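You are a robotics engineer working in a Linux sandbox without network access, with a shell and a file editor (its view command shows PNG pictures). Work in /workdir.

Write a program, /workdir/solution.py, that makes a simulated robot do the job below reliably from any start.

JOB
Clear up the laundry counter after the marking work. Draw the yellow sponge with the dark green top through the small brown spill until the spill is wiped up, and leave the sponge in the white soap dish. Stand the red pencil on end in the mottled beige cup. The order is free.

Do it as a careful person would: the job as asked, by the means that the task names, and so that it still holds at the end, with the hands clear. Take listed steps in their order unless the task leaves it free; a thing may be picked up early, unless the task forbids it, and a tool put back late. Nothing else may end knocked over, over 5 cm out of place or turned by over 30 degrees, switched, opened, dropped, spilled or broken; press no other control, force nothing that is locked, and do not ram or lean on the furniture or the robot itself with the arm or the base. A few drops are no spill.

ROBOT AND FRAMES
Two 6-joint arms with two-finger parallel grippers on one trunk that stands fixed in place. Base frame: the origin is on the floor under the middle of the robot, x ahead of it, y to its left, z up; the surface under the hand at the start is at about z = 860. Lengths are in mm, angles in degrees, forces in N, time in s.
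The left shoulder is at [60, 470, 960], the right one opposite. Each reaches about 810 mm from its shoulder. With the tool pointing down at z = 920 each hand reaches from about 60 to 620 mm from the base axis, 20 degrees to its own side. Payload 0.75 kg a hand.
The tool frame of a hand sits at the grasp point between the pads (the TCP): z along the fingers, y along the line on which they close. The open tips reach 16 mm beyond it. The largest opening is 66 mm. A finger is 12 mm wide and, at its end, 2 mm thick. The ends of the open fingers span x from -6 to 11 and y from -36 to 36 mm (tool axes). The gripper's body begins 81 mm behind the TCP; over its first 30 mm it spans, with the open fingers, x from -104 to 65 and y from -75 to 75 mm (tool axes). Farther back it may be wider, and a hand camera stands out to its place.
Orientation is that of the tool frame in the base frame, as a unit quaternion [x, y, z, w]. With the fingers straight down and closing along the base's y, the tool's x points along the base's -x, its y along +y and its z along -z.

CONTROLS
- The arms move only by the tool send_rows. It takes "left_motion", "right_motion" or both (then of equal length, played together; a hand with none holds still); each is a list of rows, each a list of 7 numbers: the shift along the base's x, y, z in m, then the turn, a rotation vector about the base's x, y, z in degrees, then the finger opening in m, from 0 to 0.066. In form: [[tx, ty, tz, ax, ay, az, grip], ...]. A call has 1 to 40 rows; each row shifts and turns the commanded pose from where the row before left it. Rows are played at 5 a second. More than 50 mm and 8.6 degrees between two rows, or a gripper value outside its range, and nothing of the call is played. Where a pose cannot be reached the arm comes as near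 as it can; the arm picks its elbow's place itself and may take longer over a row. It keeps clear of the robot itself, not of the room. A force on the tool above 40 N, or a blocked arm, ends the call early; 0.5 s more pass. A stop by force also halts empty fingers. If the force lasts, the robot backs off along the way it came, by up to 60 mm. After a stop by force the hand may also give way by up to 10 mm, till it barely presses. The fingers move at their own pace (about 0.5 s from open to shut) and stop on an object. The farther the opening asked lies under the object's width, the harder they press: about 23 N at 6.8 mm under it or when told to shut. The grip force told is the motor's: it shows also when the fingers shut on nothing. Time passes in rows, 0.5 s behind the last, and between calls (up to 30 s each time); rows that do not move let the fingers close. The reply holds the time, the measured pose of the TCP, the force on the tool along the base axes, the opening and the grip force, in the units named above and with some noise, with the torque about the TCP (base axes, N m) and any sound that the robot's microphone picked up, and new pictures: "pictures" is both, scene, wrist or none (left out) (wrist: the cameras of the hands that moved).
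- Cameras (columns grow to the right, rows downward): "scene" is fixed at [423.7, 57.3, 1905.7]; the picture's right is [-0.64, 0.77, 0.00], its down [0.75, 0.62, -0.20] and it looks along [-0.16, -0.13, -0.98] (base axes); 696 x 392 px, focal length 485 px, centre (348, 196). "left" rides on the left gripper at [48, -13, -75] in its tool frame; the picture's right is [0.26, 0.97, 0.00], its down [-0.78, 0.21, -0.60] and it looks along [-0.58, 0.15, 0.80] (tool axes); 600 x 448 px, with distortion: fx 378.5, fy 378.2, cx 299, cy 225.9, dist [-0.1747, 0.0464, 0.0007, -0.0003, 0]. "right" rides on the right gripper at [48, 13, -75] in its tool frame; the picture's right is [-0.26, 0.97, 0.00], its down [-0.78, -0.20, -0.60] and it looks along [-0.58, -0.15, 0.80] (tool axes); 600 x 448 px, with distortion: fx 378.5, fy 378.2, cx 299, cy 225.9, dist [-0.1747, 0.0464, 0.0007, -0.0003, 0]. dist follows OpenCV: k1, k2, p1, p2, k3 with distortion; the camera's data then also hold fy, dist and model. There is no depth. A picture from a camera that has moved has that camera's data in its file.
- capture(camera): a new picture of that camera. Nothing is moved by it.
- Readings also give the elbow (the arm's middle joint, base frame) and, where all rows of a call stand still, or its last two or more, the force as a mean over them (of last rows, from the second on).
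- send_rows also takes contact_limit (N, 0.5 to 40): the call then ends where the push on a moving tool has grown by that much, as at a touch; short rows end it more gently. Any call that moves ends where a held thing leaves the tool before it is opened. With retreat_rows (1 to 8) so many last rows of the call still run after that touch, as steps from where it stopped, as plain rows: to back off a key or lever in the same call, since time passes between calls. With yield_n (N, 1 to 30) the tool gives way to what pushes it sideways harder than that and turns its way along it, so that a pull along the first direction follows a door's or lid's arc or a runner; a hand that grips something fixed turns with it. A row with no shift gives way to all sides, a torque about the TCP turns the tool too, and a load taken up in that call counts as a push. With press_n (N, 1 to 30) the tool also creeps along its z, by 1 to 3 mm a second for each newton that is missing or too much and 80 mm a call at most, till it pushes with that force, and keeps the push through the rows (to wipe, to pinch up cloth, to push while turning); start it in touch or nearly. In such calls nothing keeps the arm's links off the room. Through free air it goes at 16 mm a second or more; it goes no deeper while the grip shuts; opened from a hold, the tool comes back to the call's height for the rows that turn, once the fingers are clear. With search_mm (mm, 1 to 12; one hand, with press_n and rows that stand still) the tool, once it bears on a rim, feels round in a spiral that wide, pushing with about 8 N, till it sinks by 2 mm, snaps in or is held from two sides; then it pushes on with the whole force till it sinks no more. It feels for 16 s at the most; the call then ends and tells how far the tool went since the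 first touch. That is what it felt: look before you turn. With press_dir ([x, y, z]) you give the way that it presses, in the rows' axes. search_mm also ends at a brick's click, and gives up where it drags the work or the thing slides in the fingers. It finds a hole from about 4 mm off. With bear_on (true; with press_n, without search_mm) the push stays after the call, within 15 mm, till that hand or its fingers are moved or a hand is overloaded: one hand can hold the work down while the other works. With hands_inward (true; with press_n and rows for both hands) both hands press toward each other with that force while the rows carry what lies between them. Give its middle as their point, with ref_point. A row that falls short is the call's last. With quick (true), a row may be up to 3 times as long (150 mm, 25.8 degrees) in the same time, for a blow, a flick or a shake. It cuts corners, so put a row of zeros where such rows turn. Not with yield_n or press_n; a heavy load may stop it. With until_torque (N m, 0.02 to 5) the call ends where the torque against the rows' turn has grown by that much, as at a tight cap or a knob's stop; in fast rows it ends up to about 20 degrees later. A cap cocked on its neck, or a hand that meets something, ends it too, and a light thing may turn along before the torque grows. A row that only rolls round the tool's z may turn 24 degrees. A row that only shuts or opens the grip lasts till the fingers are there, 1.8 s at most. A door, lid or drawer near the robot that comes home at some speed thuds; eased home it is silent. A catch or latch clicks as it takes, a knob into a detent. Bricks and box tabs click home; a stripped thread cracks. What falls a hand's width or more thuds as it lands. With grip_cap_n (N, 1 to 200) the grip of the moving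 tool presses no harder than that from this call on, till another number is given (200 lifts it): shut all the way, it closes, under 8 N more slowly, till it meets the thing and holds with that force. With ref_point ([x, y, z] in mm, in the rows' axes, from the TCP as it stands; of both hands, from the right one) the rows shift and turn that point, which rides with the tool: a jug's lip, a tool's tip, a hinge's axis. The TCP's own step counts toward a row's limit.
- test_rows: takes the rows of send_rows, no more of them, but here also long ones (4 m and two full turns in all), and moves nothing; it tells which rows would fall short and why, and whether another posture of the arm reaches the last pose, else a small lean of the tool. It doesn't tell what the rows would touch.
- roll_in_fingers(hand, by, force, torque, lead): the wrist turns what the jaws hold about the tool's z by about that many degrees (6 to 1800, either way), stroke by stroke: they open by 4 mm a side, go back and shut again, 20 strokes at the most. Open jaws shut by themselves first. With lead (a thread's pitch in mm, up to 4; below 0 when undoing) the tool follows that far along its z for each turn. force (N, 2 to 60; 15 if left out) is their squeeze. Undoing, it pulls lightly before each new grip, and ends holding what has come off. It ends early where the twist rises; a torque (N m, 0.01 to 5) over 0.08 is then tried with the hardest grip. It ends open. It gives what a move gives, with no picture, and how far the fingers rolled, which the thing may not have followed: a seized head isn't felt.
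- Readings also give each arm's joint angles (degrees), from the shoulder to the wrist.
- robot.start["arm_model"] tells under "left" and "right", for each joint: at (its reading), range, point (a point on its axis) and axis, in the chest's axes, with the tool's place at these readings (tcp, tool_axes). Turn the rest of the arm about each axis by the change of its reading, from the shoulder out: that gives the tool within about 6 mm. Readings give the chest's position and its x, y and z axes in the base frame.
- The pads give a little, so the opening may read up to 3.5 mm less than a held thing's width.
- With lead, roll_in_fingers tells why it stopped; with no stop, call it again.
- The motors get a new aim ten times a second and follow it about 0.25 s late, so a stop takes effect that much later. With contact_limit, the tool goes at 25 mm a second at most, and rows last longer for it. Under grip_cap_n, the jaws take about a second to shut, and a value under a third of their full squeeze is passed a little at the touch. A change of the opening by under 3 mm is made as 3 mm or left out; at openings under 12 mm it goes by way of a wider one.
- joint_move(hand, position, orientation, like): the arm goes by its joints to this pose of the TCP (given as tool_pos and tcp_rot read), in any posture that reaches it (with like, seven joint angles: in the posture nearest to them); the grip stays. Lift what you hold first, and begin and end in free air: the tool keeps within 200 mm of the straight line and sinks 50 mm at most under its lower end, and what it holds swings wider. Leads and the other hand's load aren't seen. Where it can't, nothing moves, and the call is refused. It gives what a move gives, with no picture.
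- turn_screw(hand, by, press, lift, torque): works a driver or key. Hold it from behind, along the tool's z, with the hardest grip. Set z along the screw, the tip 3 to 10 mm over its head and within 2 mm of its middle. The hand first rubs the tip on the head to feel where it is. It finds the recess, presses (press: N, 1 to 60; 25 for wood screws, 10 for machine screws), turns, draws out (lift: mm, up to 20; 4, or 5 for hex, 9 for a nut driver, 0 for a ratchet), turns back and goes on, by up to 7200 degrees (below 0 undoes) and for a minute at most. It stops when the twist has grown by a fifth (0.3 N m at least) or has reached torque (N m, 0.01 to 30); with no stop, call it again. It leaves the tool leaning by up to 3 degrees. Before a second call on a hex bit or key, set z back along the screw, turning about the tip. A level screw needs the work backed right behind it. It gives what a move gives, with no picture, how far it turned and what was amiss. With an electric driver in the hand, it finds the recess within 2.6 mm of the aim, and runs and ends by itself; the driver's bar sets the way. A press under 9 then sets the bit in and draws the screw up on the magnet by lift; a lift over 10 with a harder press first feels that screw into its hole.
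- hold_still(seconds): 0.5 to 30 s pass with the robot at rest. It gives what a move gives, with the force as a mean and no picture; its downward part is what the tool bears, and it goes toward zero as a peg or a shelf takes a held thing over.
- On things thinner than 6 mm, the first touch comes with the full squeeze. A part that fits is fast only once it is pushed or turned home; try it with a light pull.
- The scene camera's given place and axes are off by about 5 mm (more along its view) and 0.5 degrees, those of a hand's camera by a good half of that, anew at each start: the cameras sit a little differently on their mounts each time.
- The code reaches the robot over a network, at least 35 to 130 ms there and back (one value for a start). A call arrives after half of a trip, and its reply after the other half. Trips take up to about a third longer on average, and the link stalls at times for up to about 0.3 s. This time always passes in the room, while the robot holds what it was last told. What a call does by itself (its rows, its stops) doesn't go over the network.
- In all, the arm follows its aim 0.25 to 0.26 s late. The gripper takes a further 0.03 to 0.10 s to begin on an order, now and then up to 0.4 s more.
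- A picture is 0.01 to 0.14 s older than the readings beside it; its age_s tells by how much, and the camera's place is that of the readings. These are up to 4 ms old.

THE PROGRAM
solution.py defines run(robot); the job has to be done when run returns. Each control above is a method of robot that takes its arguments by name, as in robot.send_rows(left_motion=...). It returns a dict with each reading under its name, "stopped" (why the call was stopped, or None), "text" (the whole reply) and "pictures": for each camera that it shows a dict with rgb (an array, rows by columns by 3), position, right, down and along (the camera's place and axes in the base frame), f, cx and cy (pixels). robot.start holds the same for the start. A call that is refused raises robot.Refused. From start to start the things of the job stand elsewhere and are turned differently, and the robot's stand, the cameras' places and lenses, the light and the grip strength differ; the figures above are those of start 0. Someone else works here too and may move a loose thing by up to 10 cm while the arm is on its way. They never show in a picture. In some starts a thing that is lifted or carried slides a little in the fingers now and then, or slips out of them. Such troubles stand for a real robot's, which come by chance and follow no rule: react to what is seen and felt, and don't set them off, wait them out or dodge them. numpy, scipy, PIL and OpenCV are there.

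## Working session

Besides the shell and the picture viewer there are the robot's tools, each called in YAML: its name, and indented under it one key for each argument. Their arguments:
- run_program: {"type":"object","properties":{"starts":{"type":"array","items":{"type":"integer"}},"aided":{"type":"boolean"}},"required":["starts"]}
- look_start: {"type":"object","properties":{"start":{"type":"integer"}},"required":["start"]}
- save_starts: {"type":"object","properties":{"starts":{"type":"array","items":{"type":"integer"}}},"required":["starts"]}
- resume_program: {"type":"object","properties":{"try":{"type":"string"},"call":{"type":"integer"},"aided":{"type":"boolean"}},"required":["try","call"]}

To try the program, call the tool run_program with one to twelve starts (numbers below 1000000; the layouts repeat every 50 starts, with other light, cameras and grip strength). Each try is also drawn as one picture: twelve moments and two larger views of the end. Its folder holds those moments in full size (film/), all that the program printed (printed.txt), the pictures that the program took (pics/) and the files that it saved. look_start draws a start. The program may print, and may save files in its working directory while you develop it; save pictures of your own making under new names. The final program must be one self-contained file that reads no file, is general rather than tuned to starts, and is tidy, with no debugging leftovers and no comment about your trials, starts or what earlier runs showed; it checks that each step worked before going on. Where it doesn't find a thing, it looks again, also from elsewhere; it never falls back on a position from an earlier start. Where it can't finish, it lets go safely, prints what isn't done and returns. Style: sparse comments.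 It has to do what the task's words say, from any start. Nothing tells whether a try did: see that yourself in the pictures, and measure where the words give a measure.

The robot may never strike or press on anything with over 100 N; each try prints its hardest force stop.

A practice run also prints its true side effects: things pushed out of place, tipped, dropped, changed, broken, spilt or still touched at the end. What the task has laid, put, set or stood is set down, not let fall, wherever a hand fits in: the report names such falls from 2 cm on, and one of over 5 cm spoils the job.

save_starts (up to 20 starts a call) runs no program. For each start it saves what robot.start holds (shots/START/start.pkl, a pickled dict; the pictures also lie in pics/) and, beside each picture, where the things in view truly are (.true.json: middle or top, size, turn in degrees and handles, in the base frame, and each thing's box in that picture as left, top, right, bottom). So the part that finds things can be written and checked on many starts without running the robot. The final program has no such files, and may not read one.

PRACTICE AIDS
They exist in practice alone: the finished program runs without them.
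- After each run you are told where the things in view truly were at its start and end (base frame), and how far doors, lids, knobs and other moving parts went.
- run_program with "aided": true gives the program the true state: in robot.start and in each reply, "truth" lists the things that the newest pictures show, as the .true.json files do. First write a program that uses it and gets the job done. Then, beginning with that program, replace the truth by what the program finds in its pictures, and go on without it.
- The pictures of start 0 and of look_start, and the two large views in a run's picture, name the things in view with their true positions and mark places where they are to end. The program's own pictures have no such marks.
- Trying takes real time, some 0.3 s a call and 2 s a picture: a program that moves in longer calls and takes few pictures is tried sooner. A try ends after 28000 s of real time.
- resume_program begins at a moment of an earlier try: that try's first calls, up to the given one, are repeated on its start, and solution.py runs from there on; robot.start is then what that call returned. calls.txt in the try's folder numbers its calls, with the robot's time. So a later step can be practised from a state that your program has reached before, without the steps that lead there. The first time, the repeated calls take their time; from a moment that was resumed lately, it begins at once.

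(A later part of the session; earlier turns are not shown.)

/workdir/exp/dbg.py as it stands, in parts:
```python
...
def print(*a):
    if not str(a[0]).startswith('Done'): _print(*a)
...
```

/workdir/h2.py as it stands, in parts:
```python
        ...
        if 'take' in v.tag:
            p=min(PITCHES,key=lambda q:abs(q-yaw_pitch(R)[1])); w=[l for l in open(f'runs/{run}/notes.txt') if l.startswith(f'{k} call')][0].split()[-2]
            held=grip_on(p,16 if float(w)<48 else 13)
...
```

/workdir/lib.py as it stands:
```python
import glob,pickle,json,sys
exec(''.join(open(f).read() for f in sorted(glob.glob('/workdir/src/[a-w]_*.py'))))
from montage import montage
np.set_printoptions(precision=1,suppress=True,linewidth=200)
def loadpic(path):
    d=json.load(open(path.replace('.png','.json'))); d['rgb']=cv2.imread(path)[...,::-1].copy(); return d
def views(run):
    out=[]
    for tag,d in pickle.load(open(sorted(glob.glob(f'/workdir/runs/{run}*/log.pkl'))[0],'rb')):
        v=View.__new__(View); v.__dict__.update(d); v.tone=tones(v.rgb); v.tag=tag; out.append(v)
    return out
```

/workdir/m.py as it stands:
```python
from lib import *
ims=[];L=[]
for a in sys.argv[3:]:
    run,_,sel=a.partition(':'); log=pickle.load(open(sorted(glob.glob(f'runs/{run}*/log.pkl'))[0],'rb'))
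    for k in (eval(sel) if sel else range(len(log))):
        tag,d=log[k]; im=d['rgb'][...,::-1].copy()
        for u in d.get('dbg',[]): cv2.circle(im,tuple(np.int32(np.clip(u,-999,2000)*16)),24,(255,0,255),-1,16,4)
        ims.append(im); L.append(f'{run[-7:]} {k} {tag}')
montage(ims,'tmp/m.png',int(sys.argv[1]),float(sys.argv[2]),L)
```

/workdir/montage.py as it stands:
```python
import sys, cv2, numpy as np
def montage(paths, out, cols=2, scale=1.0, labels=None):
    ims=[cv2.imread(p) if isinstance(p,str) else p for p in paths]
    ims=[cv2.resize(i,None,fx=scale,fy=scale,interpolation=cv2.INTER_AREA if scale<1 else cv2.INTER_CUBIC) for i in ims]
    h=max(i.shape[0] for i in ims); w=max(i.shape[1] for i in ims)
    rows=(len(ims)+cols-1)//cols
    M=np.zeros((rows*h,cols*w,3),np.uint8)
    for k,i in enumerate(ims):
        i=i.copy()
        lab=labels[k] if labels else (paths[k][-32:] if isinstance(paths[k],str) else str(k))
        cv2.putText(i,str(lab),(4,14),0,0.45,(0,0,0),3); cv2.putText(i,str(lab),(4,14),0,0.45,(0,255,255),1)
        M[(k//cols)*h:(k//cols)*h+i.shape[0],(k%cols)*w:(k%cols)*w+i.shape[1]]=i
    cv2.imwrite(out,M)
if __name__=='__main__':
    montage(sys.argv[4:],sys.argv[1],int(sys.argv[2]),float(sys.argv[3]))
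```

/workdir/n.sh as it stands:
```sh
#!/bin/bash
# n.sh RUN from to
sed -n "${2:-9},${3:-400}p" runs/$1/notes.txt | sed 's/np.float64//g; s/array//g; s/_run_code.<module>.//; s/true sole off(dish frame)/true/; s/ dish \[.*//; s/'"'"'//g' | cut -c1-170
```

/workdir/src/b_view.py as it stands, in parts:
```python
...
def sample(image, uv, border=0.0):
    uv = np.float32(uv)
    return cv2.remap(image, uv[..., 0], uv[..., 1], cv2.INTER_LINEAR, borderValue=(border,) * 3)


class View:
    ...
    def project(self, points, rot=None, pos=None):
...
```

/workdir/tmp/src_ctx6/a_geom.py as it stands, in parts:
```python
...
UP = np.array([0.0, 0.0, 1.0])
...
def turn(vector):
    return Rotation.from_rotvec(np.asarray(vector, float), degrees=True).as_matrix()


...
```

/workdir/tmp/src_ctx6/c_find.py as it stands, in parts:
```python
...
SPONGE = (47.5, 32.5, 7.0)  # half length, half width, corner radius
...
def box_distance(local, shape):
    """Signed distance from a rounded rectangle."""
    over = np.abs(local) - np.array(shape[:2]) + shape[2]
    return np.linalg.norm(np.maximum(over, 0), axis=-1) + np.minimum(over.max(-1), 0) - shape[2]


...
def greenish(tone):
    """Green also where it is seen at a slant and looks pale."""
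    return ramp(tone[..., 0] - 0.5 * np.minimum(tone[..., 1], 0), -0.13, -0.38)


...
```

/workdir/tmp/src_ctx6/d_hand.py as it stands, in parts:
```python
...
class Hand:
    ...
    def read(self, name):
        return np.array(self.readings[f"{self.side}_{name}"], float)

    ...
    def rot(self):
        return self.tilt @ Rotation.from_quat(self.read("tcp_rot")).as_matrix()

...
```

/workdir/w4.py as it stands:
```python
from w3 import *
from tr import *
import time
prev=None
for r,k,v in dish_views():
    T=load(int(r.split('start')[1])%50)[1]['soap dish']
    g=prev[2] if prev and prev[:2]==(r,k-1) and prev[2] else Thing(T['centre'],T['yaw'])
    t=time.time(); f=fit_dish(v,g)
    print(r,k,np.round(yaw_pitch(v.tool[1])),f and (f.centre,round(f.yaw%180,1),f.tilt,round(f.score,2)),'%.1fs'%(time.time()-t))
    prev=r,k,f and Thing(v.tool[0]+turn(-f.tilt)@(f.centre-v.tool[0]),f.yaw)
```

```bash
cd /workdir
cat w3.py; timeout 500 python w4.py 2>&1 | sed 's/array//g' | cut -c1-150 | tail -60
```

```text
from lib import *
import os,re
def dish_views():
    out=[]
    for r in sorted(glob.glob('runs/02[2-9]*'))+sorted(glob.glob('runs/03*')):
        if not os.path.exists(r+'/notes.txt'): continue
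        L=open(r+'/notes.txt').read().split('\n'); log=None
        for i,l in enumerate(L):
            if 'fit_dish' in l:
                log=log or pickle.load(open(r+'/log.pkl','rb'))
                k=int(L[i-1].split()[0]); v=View.__new__(View); v.__dict__.update(log[k][1]); v.tone=tones(v.rgb)
                out.append((r[5:],k,v))
    return out
if __name__=='__main__':
    ims=[];L=[]
    for r,k,v in dish_views():
        if r in('023_start1','023_start25','023_start7','023_start0'):
            im=v.rgb[...,::-1].copy()
            for u in v.dbg: cv2.circle(im,tuple(np.int32(np.clip(u,-999,2000)*16)),14,(255,0,255),-1,16,4)
            ims.append(im); L.append(f'{r} {k}')
    montage(ims[2:14],'tmp/m.png',3,1,L[2:14])
023_start25 19 [89. 19.] (([ 593.3, -112.9,  876. ]), 93.0, ([-0.5,  1.4, -0. ]), 0.99) 1.8s
023_start25 20 [-268.   50.] (([ 600.1, -111.6,  882. ]), 92.9, ([ 1. , -1.5, -0. ]), 1.0) 1.9s
023_start29 14 [-264.   17.] (([ 609.4, -154.6,  872.1]), 95.1, ([-0.7,  1. , -0. ]), 0.99) 1.8s
023_start29 15 [-266.   43.] (([ 607.2, -151.5,  877.3]), 96.0, ([-0.4,  3.4, -0. ]), 0.9) 1.8s
023_start37 13 [71. 18.] (([ 628.3, -125. ,  884.8]), 71.1, ([-0.9, -0.1,  0. ]), 0.96) 1.8s
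023_start37 14 [71. 44.] (([ 619.7, -117.7,  869.9]), 72.7, ([0.7, 0.5, 0. ]), 0.99) 1.9s
023_start4 13 [-241.   15.] (([ 582.1, -129.1,  878.5]), 117.2, ([ 0.1, -0.8,  0. ]), 0.98) 1.8s
023_start4 14 [-244.   37.] (([ 579.3, -130.9,  875.6]), 116.9, ([-2. ,  2.9, -0. ]), 0.96) 1.9s
023_start7 13 [-12.  15.] (([ 637.3, -189.8,  886. ]), 170.1, ([ 1.4, -0.6,  0. ]), 0.89) 1.9s
023_start7 14 [-9. 32.] (([ 634.1, -193.1,  875.3]), 170.1, ([-0.3, -0.2, -0. ]), 0.94) 1.8s
024_start1 23 [-234.   13.] (([ 542.4, -109.9,  870.9]), 133.2, ([-0.3,  0.9,  0. ]), 0.94) 2.0s
024_start1 24 [-222.   16.] (([ 538.1, -112.7,  878.9]), 134.3, ([-4.9,  3.8, -0. ]), 0.98) 1.8s
024_start10 40 [-259.   14.] (([ 578. , -245.1,  879.8]), 102.3, ([-0.7, -0.6,  0. ]), 1.0) 1.7s
024_start10 41 [-258.   11.] (([ 574.9, -246.1,  875.1]), 102.0, ([-1. ,  0.3, -0. ]), 1.0) 1.8s
024_start10 52 [-258.   14.] (([ 576.1, -243.7,  876. ]), 102.3, ([-0. ,  0.4,  0. ]), 1.0) 1.9s
024_start10 53 [-258.   11.] (([ 574.5, -246. ,  875.6]), 102.0, ([-0.9,  0.3, -0. ]), 1.0) 1.9s
024_start10 60 [-258.   14.] (([ 575.5, -244. ,  876. ]), 102.3, ([-0. ,  0.7,  0. ]), 1.0) 1.8s
024_start10 61 [-258.   11.] (([ 574.7, -246.1,  875.8]), 102.0, ([-0.9,  0.3, -0. ]), 1.0) 1.8s
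024_start10 68 [-258.   14.] (([ 576. , -244.1,  875.9]), 102.2, ([-0.2,  0.5, -0. ]), 1.0) 1.9s
024_start10 69 [-258.   11.] (([ 574.5, -246. ,  875.4]), 102.0, ([-1. ,  0.3, -0. ]), 1.0) 1.9s
024_start10 76 [-258.   14.] (([ 575.4, -243.9,  875.4]), 102.4, ([-0.1,  0.7,  0. ]), 1.0) 1.8s
024_start10 77 [-257.   11.] (([ 574.7, -246.3,  875.9]), 101.9, ([-0.9,  0.4, -0. ]), 1.0) 1.9s
024_start10 84 [-258.   14.] (([ 575. , -244.8,  876.8]), 102.1, ([-0.4,  0.1, -0. ]), 1.0) 1.8s
024_start10 85 [-258.   10.] (([ 574.7, -246.2,  875.6]), 102.0, ([-0.9,  0.2, -0. ]), 1.0) 1.8s
024_start11 16 [-24.  11.] (([ 580.1, -195.6,  898. ]), 156.0, ([ 3. , 11.4,  0.2]), 0.84) 1.9s
024_start11 17 [-20.  32.] (([ 592.2, -212.7,  875.9]), 159.1, ([-1.3,  0.1, -0. ]), 0.86) 1.9s
024_start13 16 [-36.  12.] (([ 482.5, -237.4,  878.3]), 142.3, ([ 1.5,  1.4, -0. ]), 0.86) 1.7s
024_start13 17 [-37.  32.] (([ 484.9, -241.1,  876.2]), 141.7, ([-0.5, -0.5, -0. ]), 0.85) 1.8s
024_start14 16 [-12.  12.] (([464.4, -99.2, 876. ]), 169.2, ([ 0.6,  1.2, -0. ]), 0.94) 1.7s
024_start14 17 [-10.  32.] (([ 465.8, -102.5,  873.2]), 168.9, ([-0.4, -0.5, -0. ]), 0.96) 1.8s
024_start15 16 [84.  2.] (([ 606.5, -243.6,  874.3]), 87.3, ([-0.9,  1.3, -0. ]), 1.0) 1.8s
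024_start15 17 [87. 12.] (([ 606.4, -243.4,  879. ]), 87.3, ([-0.5,  1.5, -0. ]), 0.99) 1.8s
024_start25 16 [89. 19.] (([ 594.6, -113.3,  874.3]), 93.1, ([-0.7, -0.4,  0. ]), 0.99) 1.7s
024_start25 17 [-266.   24.] (([ 592.2, -114. ,  878.9]), 93.1, ([-0.9,  3. , -0. ]), 0.99) 1.7s
024_start25 30 [89. 19.] None 1.8s
024_start25 35 [89. 19.] None 1.8s
024_start25 40 [89. 19.] None 1.9s
024_start25 45 [89. 19.] None 1.8s
024_start25 50 [89. 19.] None 1.9s
024_start35 16 [12. 11.] (([ 588.6, -149.3,  882.5]), 11.8, ([-2.,  4.,  0.]), 0.95) 1.8s
024_start35 17 [12. 32.] (([ 591.2, -145.8,  874.8]), 13.0, ([ 1.6, -3.6,  0. ]), 0.94) 1.8s
024_start35 19 [12. 11.] (([ 580.9, -152.3,  874.2]), 12.6, ([-1.7,  3.8,  0. ]), 0.94) 1.8s
024_start35 20 [12. 33.] (([ 590.6, -145.9,  874.4]), 12.8, ([ 1.6, -3.2,  0. ]), 1.0) 1.8s
024_start35 22 [12. 11.] (([ 580.9, -152.3,  874.5]), 12.3, ([-1.5,  4.1,  0. ]), 0.95) 1.7s
024_start35 23 [12. 33.] (([ 585.4, -147.9,  877.3]), 12.9, ([-0. , -0.2, -0. ]), 0.98) 1.8s
024_start6 16 [-48.  14.] (([ 546.8, -167. ,  877.6]), 133.4, ([ 1.3,  0.6, -0. ]), 0.76) 1.7s
024_start6 17 [-46.  32.] (([ 546.9, -170.5,  874.9]), 132.8, ([-0.9, -0. , -0. ]), 0.85) 1.7s
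024_start8 16 [12. 11.] (([ 608.6, -254.6,  883.5]), 11.6, ([ 0.2, -0.7,  0. ]), 0.8) 1.7s
024_start8 17 [12. 33.] (([ 604.8, -247.9,  877.2]), 13.1, ([ 2.2, -0.8,  0. ]), 0.79) 1.7s
025_start1 8 [-234.   14.] (([ 542.4, -116.6,  868. ]), 133.5, ([-4.5, -0.2, -0.1]), 0.96) 1.8s
025_start1 9 [-226.   33.] (([ 534.8, -107. ,  876.1]), 134.5, ([ 1.6, -0.2, -0. ]), 0.94) 1.8s
025_start25 8 [89. 19.] (([ 592. , -109.7,  879. ]), 93.3, ([1.3, 1.1, 0. ]), 1.0) 1.7s
025_start25 9 [-268.   31.] (([ 623.1, -199.2,  877.2]), 94.8, ([2.1, 1. , 0. ]), 0.95) 1.4s
025_start7 8 [-12.  15.] (([ 635.2, -189. ,  875.5]), 170.2, ([ 1.7,  0.7, -0. ]), 0.89) 1.7s
025_start7 9 [-9. 31.] (([ 617.6, -138. ,  873.7]), 169.4, ([-0.4, -1. , -0. ]), 1.0) 1.7s
027_start11 9 [-23.  12.] (([ 591. , -209.7,  875. ]), 159.3, ([0.5, 1.6, 0. ]), 0.77) 1.7s
027_start16 9 [-23.  18.] (([568.5, -86. , 869.4]), 156.4, ([ 3.2,  3.1, -0.1]), 0.86) 1.7s
027_start24 9 [-22.  22.] (([ 672.3, -140.2,  882.6]), 153.7, ([-0.9, -1.4, -0. ]), 0.84) 1.7s
027_start4 9 [-241.   14.] (([ 585.5, -128.8,  874.4]), 117.1, ([ 0.3, -3.3,  0. ]), 0.98) 1.8s
027_start4 16 [-241.   14.] (([ 581.9, -130.4,  875. ]), 116.9, ([-0.4, -1.6,  0. ]), 0.98) 1.8s
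```

```bash
cd /workdir && ./n.sh 027_start16 1 200 | head -120
```

```text
0 call 1 <module>/run/get_ready left [ 310.7  172.  1136.4] [-0. -0.] 66.0 0.1
1 call 3 <module>/run/get_ready left [ 308.8  323.5 1140. ] [0. 0.] 66.0 0.1
2 call 5 <module>/run/get_ready left [ 227.   470.5 1131.2] [0. 0.] 66.0 0.0
3 call 6 <module>/run/get_ready right [ 290.   -45.9 1131.7] [0. 1.] 66.0 0.1
4 call 8 <module>/run/get_ready right [ 298.6 -260.  1140.4] [-0.  0.] 66.0 0.0
5 call 10 <module>/run/get_ready right [ 226.8 -469.6 1131.9] [0. 1.] 66.0 0.0
6 call 11 scene
7 call 12 scene
8 empty true [-186.5  -47.2] yaw -32.7 z 876.0 corners z [863. 863. 863. 878.]
9 call 15 run/sight/vantage right [461.7 -72.  976.3] [-23.  18.] 66.0 0.1
     fit_dish {yaw: (156.46), score: (0.86), centre: ([568.5, -86. , 869.5]), tilt: ([ 3.2,  3.1, -0.1])}
10 call 17 <module>/run/sight right [562.4 -88.5 925.1] [-23.  50.] 66.0 0.2
     close_dish shift [-2.2  7.8 -7.9] [ 1.7  1.3 -0.6] 0.98
11 call 19 <module>/run/sight right [565.7 -97.8 928.3] [-24.  50.] 66.0 0.1
     close_dish shift [-0.2  0.3 -0.7] [ 0.1 -0.3 -0.1] 0.98
dish [572.9 -97.8] 155.79210823506048 [-1.1 -2.9  0. ] 8.615085256862926
12 call 21 take/sight/vantage right [ 419.  -111.   983.8] [-241.   12.] 66.0 0.0
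     fit_sponge {yaw: (123.41), score: (1.0), centre: ([382.9, -48.7, 903.8]), tilt: ([ 2.1, -1.6, -0. ])}
13 call 23 run/take/sight right [392.4 -50.  927.4] [-237.   40.] 66.0 0.0
     close_sponge shift [-6.5 -5.3  5.8] [-0.9  0.6 -2.2] 0.83
14 call 25 run/take/sight right [399.1 -51.3 930.1] [-239.   40.] 66.0 0.1
     close_sponge shift [ 2.1 -0.7 -1.3] [-0.  -0.4  0.3] 0.94
15 call 35 run/take/measure right [402.9 -48.9 927.6] [-238.   40.] 53.4 2.8
     close_sponge None
16 call 38 <module>/run/measure right [564.2 -98.6 940.3] [-24.  45.] 53.4 3.3
     close_sponge shift [-4.8  0.1 -0.6] [-0.6  0.4  0.5] 0.92
pose [570.3 -99.6 906.4] (-24.666385364052786, 42.51347530278316) roll 4.113454144859756
17 hover true [ 0.4 -1.2] yaw -1.0 z 901.0 corners z [889. 911. 914. 891.]
   hand miss [0.5 0.4 0.3]
--- offset 0 0
18 hover true [ 1.3 -0.8] yaw -1.0 z 901.0 corners z [889. 911. 914. 891.]
19 call 43 <module>/run/seen right [571.1 -98.9 922.8] [-25.  42.] 53.4 2.5
     close_sponge shift [-0.1  0.1 -0. ] [ 0.7 -0.2  0.9] 0.88
20 bottom true [ 1.3 -0.8] yaw -1.0 z 885.0 corners z [873. 895. 898. 875.]
21 call 47 <module>/run/seen right [570.8 -99.1 906.9] [-25.  42.] 53.4 2.7
     close_sponge shift [-0.1  0.4 -0.1] [ 0.9 -0.2  1.2] 0.82
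--- offset 6 0
22 hover true [ 6.8 -0.6] yaw -0.7 z 899.0 corners z [887. 909. 886. 889.]
23 call 56 <module>/run/seen right [ 576.5 -100.6  921.9] [-25.  43.] 53.4 2.4
     close_sponge shift [-0.   0.1 -0.1] [ 0.5 -0.3  0.8] 0.92
24 bottom true [6.4 0.4] yaw -0.4 z 886.0 corners z [896. 893. 878. 879.]
25 call 59 <module>/run/seen right [ 576.3 -100.8  906.8] [-25.  43.] 53.4 3.3
     close_sponge shift [ 1.9 -3.2 -1. ] [ 0.7 -6.9  2.9] 0.73
--- offset -6 0
26 hover true [-6.6 -0.2] yaw -0.7 z 901.0 corners z [887. 910. 888. 891.]
27 call 65 <module>/run/seen right [564.7 -95.6 922.7] [-25.  43.] 53.4 2.8
     close_sponge shift [ 0.1 -0.2 -0.4] [ 0.2 -1.  -0.4] 0.77
28 bottom true [-5.8 -2. ] yaw -2.7 z 886.0 corners z [879. 877. 894. 871.]
29 call 70 <module>/run/seen right [564.1 -98.  905.4] [-25.  42.] 53.4 3.2
     close_sponge shift [3.4 0.5 2.2] [-1.1  7.3 -3.9] 0.54
--- offset 0 6
30 hover true [0.6 5.5] yaw -1.0 z 901.0 corners z [888. 911. 888. 891.]
31 call 75 <module>/run/seen right [574.3 -92.7 922.6] [-25.  42.] 53.4 2.4
     close_sponge shift [ 0.1 -0.6 -0.2] [-0.1 -0.4 -0.7] 0.76
32 bottom true [-0.2  5. ] yaw -1.0 z 885.0 corners z [877. 895. 896. 873.]
33 call 79 <module>/run/seen right [572.4 -93.3 905.9] [-25.  43.] 53.4 2.2
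     close_sponge None
--- offset 0 0
34 hover true [-0.9 -0.8] yaw -0.4 z 900.0 corners z [888. 911. 913. 890.]
35 call 88 <module>/run/seen right [569.3 -98.4 920.2] [-25.  42.] 53.4 3.3
     close_sponge None
36 bottom true [ 0.1 -0.5] yaw -1.0 z 884.0 corners z [871. 894. 871. 873.]
37 call 91 <module>/run/seen right [570.6 -98.9 904.2] [-25.  43.] 53.4 3.1
     close_sponge shift [-0.1  0.4  0. ] [1.3 0.3 1.4] 0.78
--- offset 0 -6
38 hover true [ 0.8 -6.6] yaw -0.1 z 901.0 corners z [889. 911. 914. 891.]
39 call 95 <module>/run/seen right [ 568.3 -104.6  923.1] [-25.  43.] 53.4 2.6
     close_sponge shift [ 2.2 -2.1 -1.4] [ 2.2 -0.6  3.7] 0.55
40 bottom true [ 0.4 -5.8] yaw -0.4 z 888.0 corners z [899. 877. 878. 875.]
41 call 99 <module>/run/seen right [ 567.7 -103.3  906. ] [-25.  42.] 53.4 2.8
     close_sponge shift [12.2  4.3 -2.8] [-7.7 -5.2 -9.3] 0.54
--- offset 0 0
42 hover true [-0.3  0.5] yaw -1.0 z 901.0 corners z [889. 913. 888. 890.]
43 call 105 <module>/run/seen right [571.  -97.5 923. ] [-25.  43.] 53.4 2.8
     close_sponge shift [ 1.  -0.7  0.2] [-0.3  1.  -1.7] 0.63
44 bottom true [ 0.5 -1.3] yaw -1.0 z 883.0 corners z [871. 895. 870. 872.]
45 call 110 <module>/run/seen right [570.4 -99.1 904.2] [-25.  42.] 53.4 3.0
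     close_sponge shift [0.8 0.1 0.3] [ 0.4  1.2 -0.1] 0.76
46 call 118 <module>/run/let_go right [572.3 -95.3 958.9] [-24.  47.] 66.0 0.1
     close_sponge shift [ 4.9  0.6 -6.5] [-2.7  2.1 -1.7] 1.0
47 end true [ 2.2 -0.1] yaw -2.1 z 880.0 corners z [867. 893. 893. 893.]
```

```bash
cd /workdir && python m.py 4 0.75 "027_start16:[19,21,23,25,27,29,31,33,39,41,43,45]"
```

```text
(no output)
```

View /workdir/tmp/m.png

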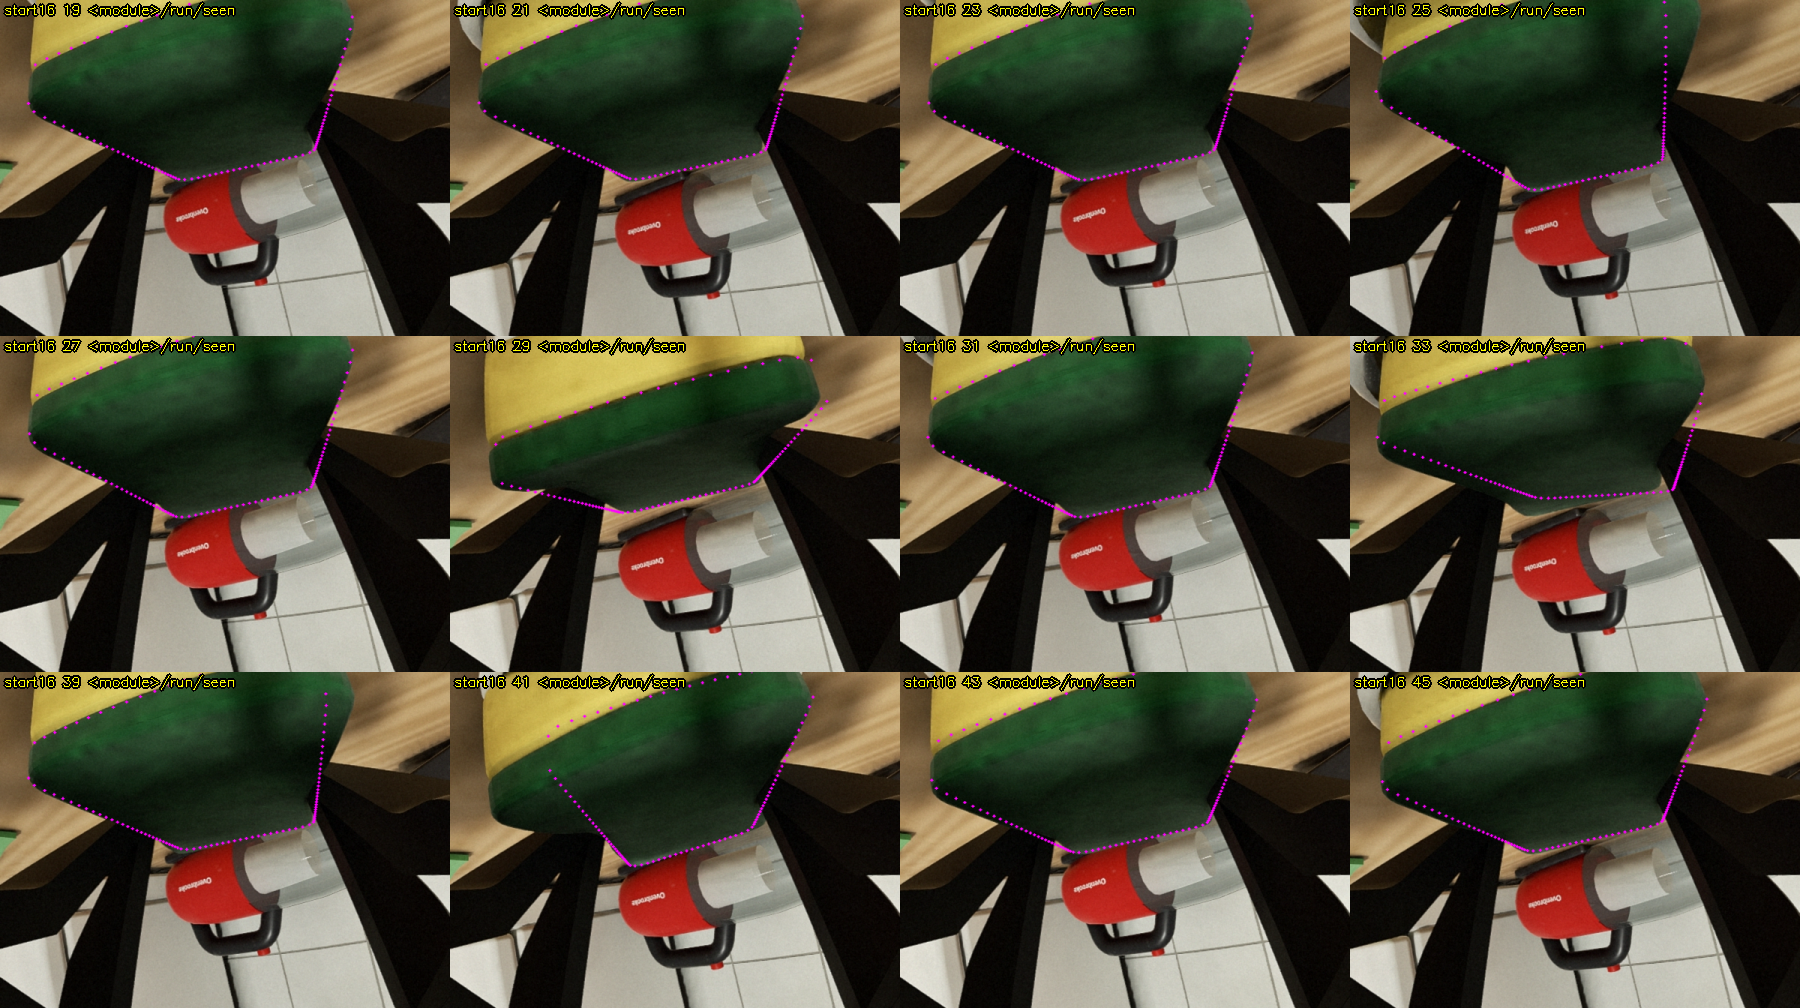

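```bash
cd /workdir && cat > x6.py <<'E'
from lib import *
import re
def pushed_up(before, after, centre, rot):
    uv = np.mgrid[0:600:5, 0:448:5].reshape(2, -1).T
    rays, eye = before.rays(uv) @ rot, (before.pos - centre) @ rot
    spots = eye - rays * eye[2] / np.minimum(rays[:, 2:], -1e-3)
    near = (box_distance(spots[:, :2], SPONGE) < 18) & (before.free[uv[:, 1], uv[:, 0]] > 0)
    spots, was, now = spots[near], greenish(before.tone)[uv[near, 1], uv[near, 0]], greenish(after.tone)
    def misfit(tilt):
        uv = before.project(centre + (spots @ turn(np.cross(tilt, UP)).T + 0.4 * np.linalg.norm(tilt) * UP) @ rot.T)[None]
        return np.average(np.abs(sample(now, uv) - was), weights=sample(after.free, uv)+1e-6)
    tilts = [np.array([x, y, 0.0]) for x in range(-10, 11, 2) for y in range(-10, 11, 2)]
    m=[misfit(t) for t in tilts]
    return tilts[np.argmin(m)],min(m),misfit(np.zeros(3))
for run in sorted(glob.glob('runs/02[67]_*')):
    run=run[5:]; V=views(run); L=open(f'runs/{run}/notes.txt').read().split('\n')
    print(run)
    ks=[k for k,v in enumerate(V) if v.tag.endswith('seen')]
    for a,b in zip(ks[::2],ks[1::2]):
        A,B=V[a],V[b]; c,R=A.args[1:3]
        line=[l for l in L if l.startswith(f'{b-1} bottom')]
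        o=pushed_up(A,B,c,R)
        print('  ',a,o[0][:2],'%.3f %.3f'%o[1:],line and re.sub(r'sole off.dish frame. |corners.*','',line[0]))
E
python x6.py
```

```text
Traceback (most recent call last):
  File "/workdir/x6.py", line 16, in <module>
    run=run[5:]; V=views(run); L=open(f'runs/{run}/notes.txt').read().split('\n')
                   ~~~~~^^^^^
  File "/workdir/lib.py", line 9, in views
    for tag,d in pickle.load(open(sorted(glob.glob(f'/workdir/runs/{run}*/log.pkl'))[0],'rb')):
                 ~~~~~~~~~~~^^^^^^^^^^^^^^^^^^^^^^^^^^^^^^^^^^^^^^^^^^^^^^^^^^^^^^^^^^^^^^^^^^
EOFError: Ran out of input
```

```bash
cd /workdir && ls -la runs/026_*/ runs/027_*/ | grep -E 'log|notes|runs'; df -h . | tail -1; sed -i "s|    run=run\[5:\]; V=views(run); L=|    import os\n    if not os.path.exists(run+'/notes.txt') or os.path.getsize(run+'/log.pkl')<1000: continue\n    run=run[5:]; V=views(run); L=|" x6.py; python x6.py
```

```text
runs/026_start15/:
-rw-r--r--  1 agent agent 18917043 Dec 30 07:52 log.pkl
runs/026_start25/:
-rw-r--r--  1 agent agent 18919867 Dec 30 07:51 log.pkl
runs/026_start35/:
-rw-r--r--  1 agent agent 18915738 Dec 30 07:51 log.pkl
runs/026_start7/:
-rw-r--r--  1 agent agent 18917571 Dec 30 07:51 log.pkl
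runs/027_start11/:
-rw-r--r--  1 agent agent 89129455 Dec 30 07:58 log.pkl
-rw-r--r--  1 agent agent     6282 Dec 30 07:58 notes.txt
runs/027_start16/:
-rw-r--r--  1 agent agent 91010484 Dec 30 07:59 log.pkl
-rw-r--r--  1 agent agent     6248 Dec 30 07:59 notes.txt
runs/027_start24/:
-rw-r--r--  1 agent agent 89131794 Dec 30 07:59 log.pkl
-rw-r--r--  1 agent agent     5856 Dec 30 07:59 notes.txt
runs/027_start4/:
-rw-r--r--  1 agent agent 100529642 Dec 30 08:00 log.pkl
-rw-r--r--  1 agent agent      7272 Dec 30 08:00 notes.txt
/dev/vda        252G  6.1G   76G   8% /
027_start11
   18 [0. 0.] 0.003 0.003 19 bottom true [0. 0.] yaw -0.8 z 884.0 
   22 [6. 0.] 0.017 0.051 23 bottom true [7.6 0.2] yaw 0.2 z 885.0 
   26 [-8.  0.] 0.032 0.195 27 bottom true [-6.3 -0.5] yaw -0.6 z 885.0 
   30 [-2.  0.] 0.033 0.057 31 bottom true [0.1 4.5] yaw -0.2 z 885.0 
   34 [0. 0.] 0.006 0.006 35 bottom true [-0.5 -1.4] yaw -0.8 z 881.0 
   38 [-4. -4.] 0.035 0.092 39 bottom true [ 0.2 -5.3] yaw 0.0 z 886.0 
   42 [0. 0.] 0.003 0.003 43 bottom true [-0.9 -0.4] yaw -0.8 z 883.0 
027_start16
   19 [0. 0.] 0.005 0.005 20 bottom true [ 1.3 -0.8] yaw -1.0 z 885.0 
   23 [4. 0.] 0.012 0.059 24 bottom true [6.4 0.4] yaw -0.4 z 886.0 
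   27 [-6. -2.] 0.069 0.318 28 bottom true [-5.8 -2. ] yaw -2.7 z 886.0 
   31 [-2.  2.] 0.021 0.089 32 bottom true [-0.2  5. ] yaw -1.0 z 885.0 
   35 [0. 0.] 0.005 0.005 36 bottom true [ 0.1 -0.5] yaw -1.0 z 884.0 
   39 [-2. -6.] 0.048 0.148 40 bottom true [ 0.4 -5.8] yaw -0.4 z 888.0 
   43 [0. 0.] 0.005 0.005 44 bottom true [ 0.5 -1.3] yaw -1.0 z 883.0 
027_start24
   18 [ 0. -4.] 0.063 0.090 19 bottom true [ 0.3 -3.1] yaw -1.9 z 890.0 
   22 [0. 0.] 0.033 0.033 23 bottom true [ 4.3 -0.1] yaw -0.7 z 892.0 
   26 [-4. -8.] 0.084 0.354 27 bottom true [-6.5 -2.9] yaw -0.1 z 890.0 
   30 [ 0. -4.] 0.062 0.090 31 bottom true [-1.   4.1] yaw -0.3 z 889.0 
   34 [0. 0.] 0.027 0.027 35 bottom true [-0.2  2.5] yaw -1.3 z 896.0 
   38 [ -2. -10.] 0.084 0.280 39 bottom true [ 0.1 -7.6] yaw -0.1 z 893.0 
   42 [2. 2.] 0.032 0.047 43 bottom true [-1.7 -1.7] yaw -0.4 z 888.0 
027_start4
   24 [0. 0.] 0.007 0.007 25 bottom true [-2.2  1.5] yaw -0.6 z 891.0 
   28 [2. 0.] 0.016 0.017 29 bottom true [6.8 1.3] yaw 0.3 z 894.0 
   32 [-2.  0.] 0.021 0.029 33 bottom true [-6.2  0.2] yaw -1.1 z 894.0 
   36 [0. 4.] 0.027 0.043 37 bottom true [0.6 6.8] yaw -0.9 z 896.0 
   40 [0. 0.] 0.007 0.007 41 bottom true [0.  1.4] yaw -0.6 z 892.0 
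   44 [0. 0.] 0.007 0.007 45 bottom true [ 0.4 -4.4] yaw -0.6 z 891.0 
   48 [0. 0.] 0.007 0.007 49 bottom true [0.1 1.4] yaw -0.6 z 894.0 
```

```bash
cd /workdir && python - <<'E'
s=open('x6.py').read()
s=s.replace("def misfit(tilt):","def misfit(x):\n        tilt=np.r_[x[:2],0]").replace("0.4 * np.linalg.norm(tilt) * UP","x[2] * UP")
s=s.replace("tilts = [np.array([x, y, 0.0]) for x in range(-10, 11, 2) for y in range(-10, 11, 2)]","tilts = list(map(np.array,itertools.product(range(-9, 10), range(-9, 10), range(0,7))))")
s=s.replace("o[0][:2]","o[0]").replace("0:600:5, 0:448:5","0:600:7, 0:448:7")
open('x6.py','w').write(s)
E
time python x6.py
```

```text
027_start11
   18 [0 0 0] 0.003 0.003 19 bottom true [0. 0.] yaw -0.8 z 884.0 
   22 [7 1 3] 0.014 0.051 23 bottom true [7.6 0.2] yaw 0.2 z 885.0 
   26 [-7  1  4] 0.032 0.197 27 bottom true [-6.3 -0.5] yaw -0.6 z 885.0 
   30 [0 1 3] 0.019 0.059 31 bottom true [0.1 4.5] yaw -0.2 z 885.0 
   34 [0 0 0] 0.007 0.007 35 bottom true [-0.5 -1.4] yaw -0.8 z 881.0 
   38 [-2 -5  4] 0.027 0.094 39 bottom true [ 0.2 -5.3] yaw 0.0 z 886.0 
   42 [0 0 0] 0.003 0.003 43 bottom true [-0.9 -0.4] yaw -0.8 z 883.0 
027_start16
   19 [0 0 0] 0.004 0.004 20 bottom true [ 1.3 -0.8] yaw -1.0 z 885.0 
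   23 [4 0 1] 0.016 0.059 24 bottom true [6.4 0.4] yaw -0.4 z 886.0 
   27 [-7  0  2] 0.050 0.322 28 bottom true [-5.8 -2. ] yaw -2.7 z 886.0 
   31 [-2  2  1] 0.019 0.089 32 bottom true [-0.2  5. ] yaw -1.0 z 885.0 
   35 [0 0 0] 0.005 0.005 36 bottom true [ 0.1 -0.5] yaw -1.0 z 884.0 
   39 [-1 -5  4] 0.032 0.148 40 bottom true [ 0.4 -5.8] yaw -0.4 z 888.0 
   43 [0 0 0] 0.006 0.006 44 bottom true [ 0.5 -1.3] yaw -1.0 z 883.0 
027_start24
   18 [-1 -1  0] 0.047 0.087 19 bottom true [ 0.3 -3.1] yaw -1.9 z 890.0 
   22 [0 0 0] 0.030 0.030 23 bottom true [ 4.3 -0.1] yaw -0.7 z 892.0 
   26 [-5 -9  3] 0.078 0.354 27 bottom true [-6.5 -2.9] yaw -0.1 z 890.0 
   30 [-1 -1  0] 0.048 0.092 31 bottom true [-1.   4.1] yaw -0.3 z 889.0 
   34 [0 0 0] 0.027 0.027 35 bottom true [-0.2  2.5] yaw -1.3 z 896.0 
   38 [-4 -9  2] 0.075 0.279 39 bottom true [ 0.1 -7.6] yaw -0.1 z 893.0 
   42 [1 2 0] 0.032 0.049 43 bottom true [-1.7 -1.7] yaw -0.4 z 888.0 
027_start4
   24 [0 0 0] 0.006 0.006 25 bottom true [-2.2  1.5] yaw -0.6 z 891.0 
   28 [1 1 1] 0.015 0.017 29 bottom true [6.8 1.3] yaw 0.3 z 894.0 
   32 [-2  1  0] 0.012 0.030 33 bottom true [-6.2  0.2] yaw -1.1 z 894.0 
   36 [0 3 2] 0.018 0.045 37 bottom true [0.6 6.8] yaw -0.9 z 896.0 
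   40 [0 0 0] 0.007 0.007 41 bottom true [0.  1.4] yaw -0.6 z 892.0 
   44 [0 0 0] 0.007 0.007 45 bottom true [ 0.4 -4.4] yaw -0.6 z 891.0 
   48 [0 0 0] 0.006 0.006 49 bottom true [0.1 1.4] yaw -0.6 z 894.0 
real	0m20.184s
user	0m20.027s
sys	0m0.356s
```

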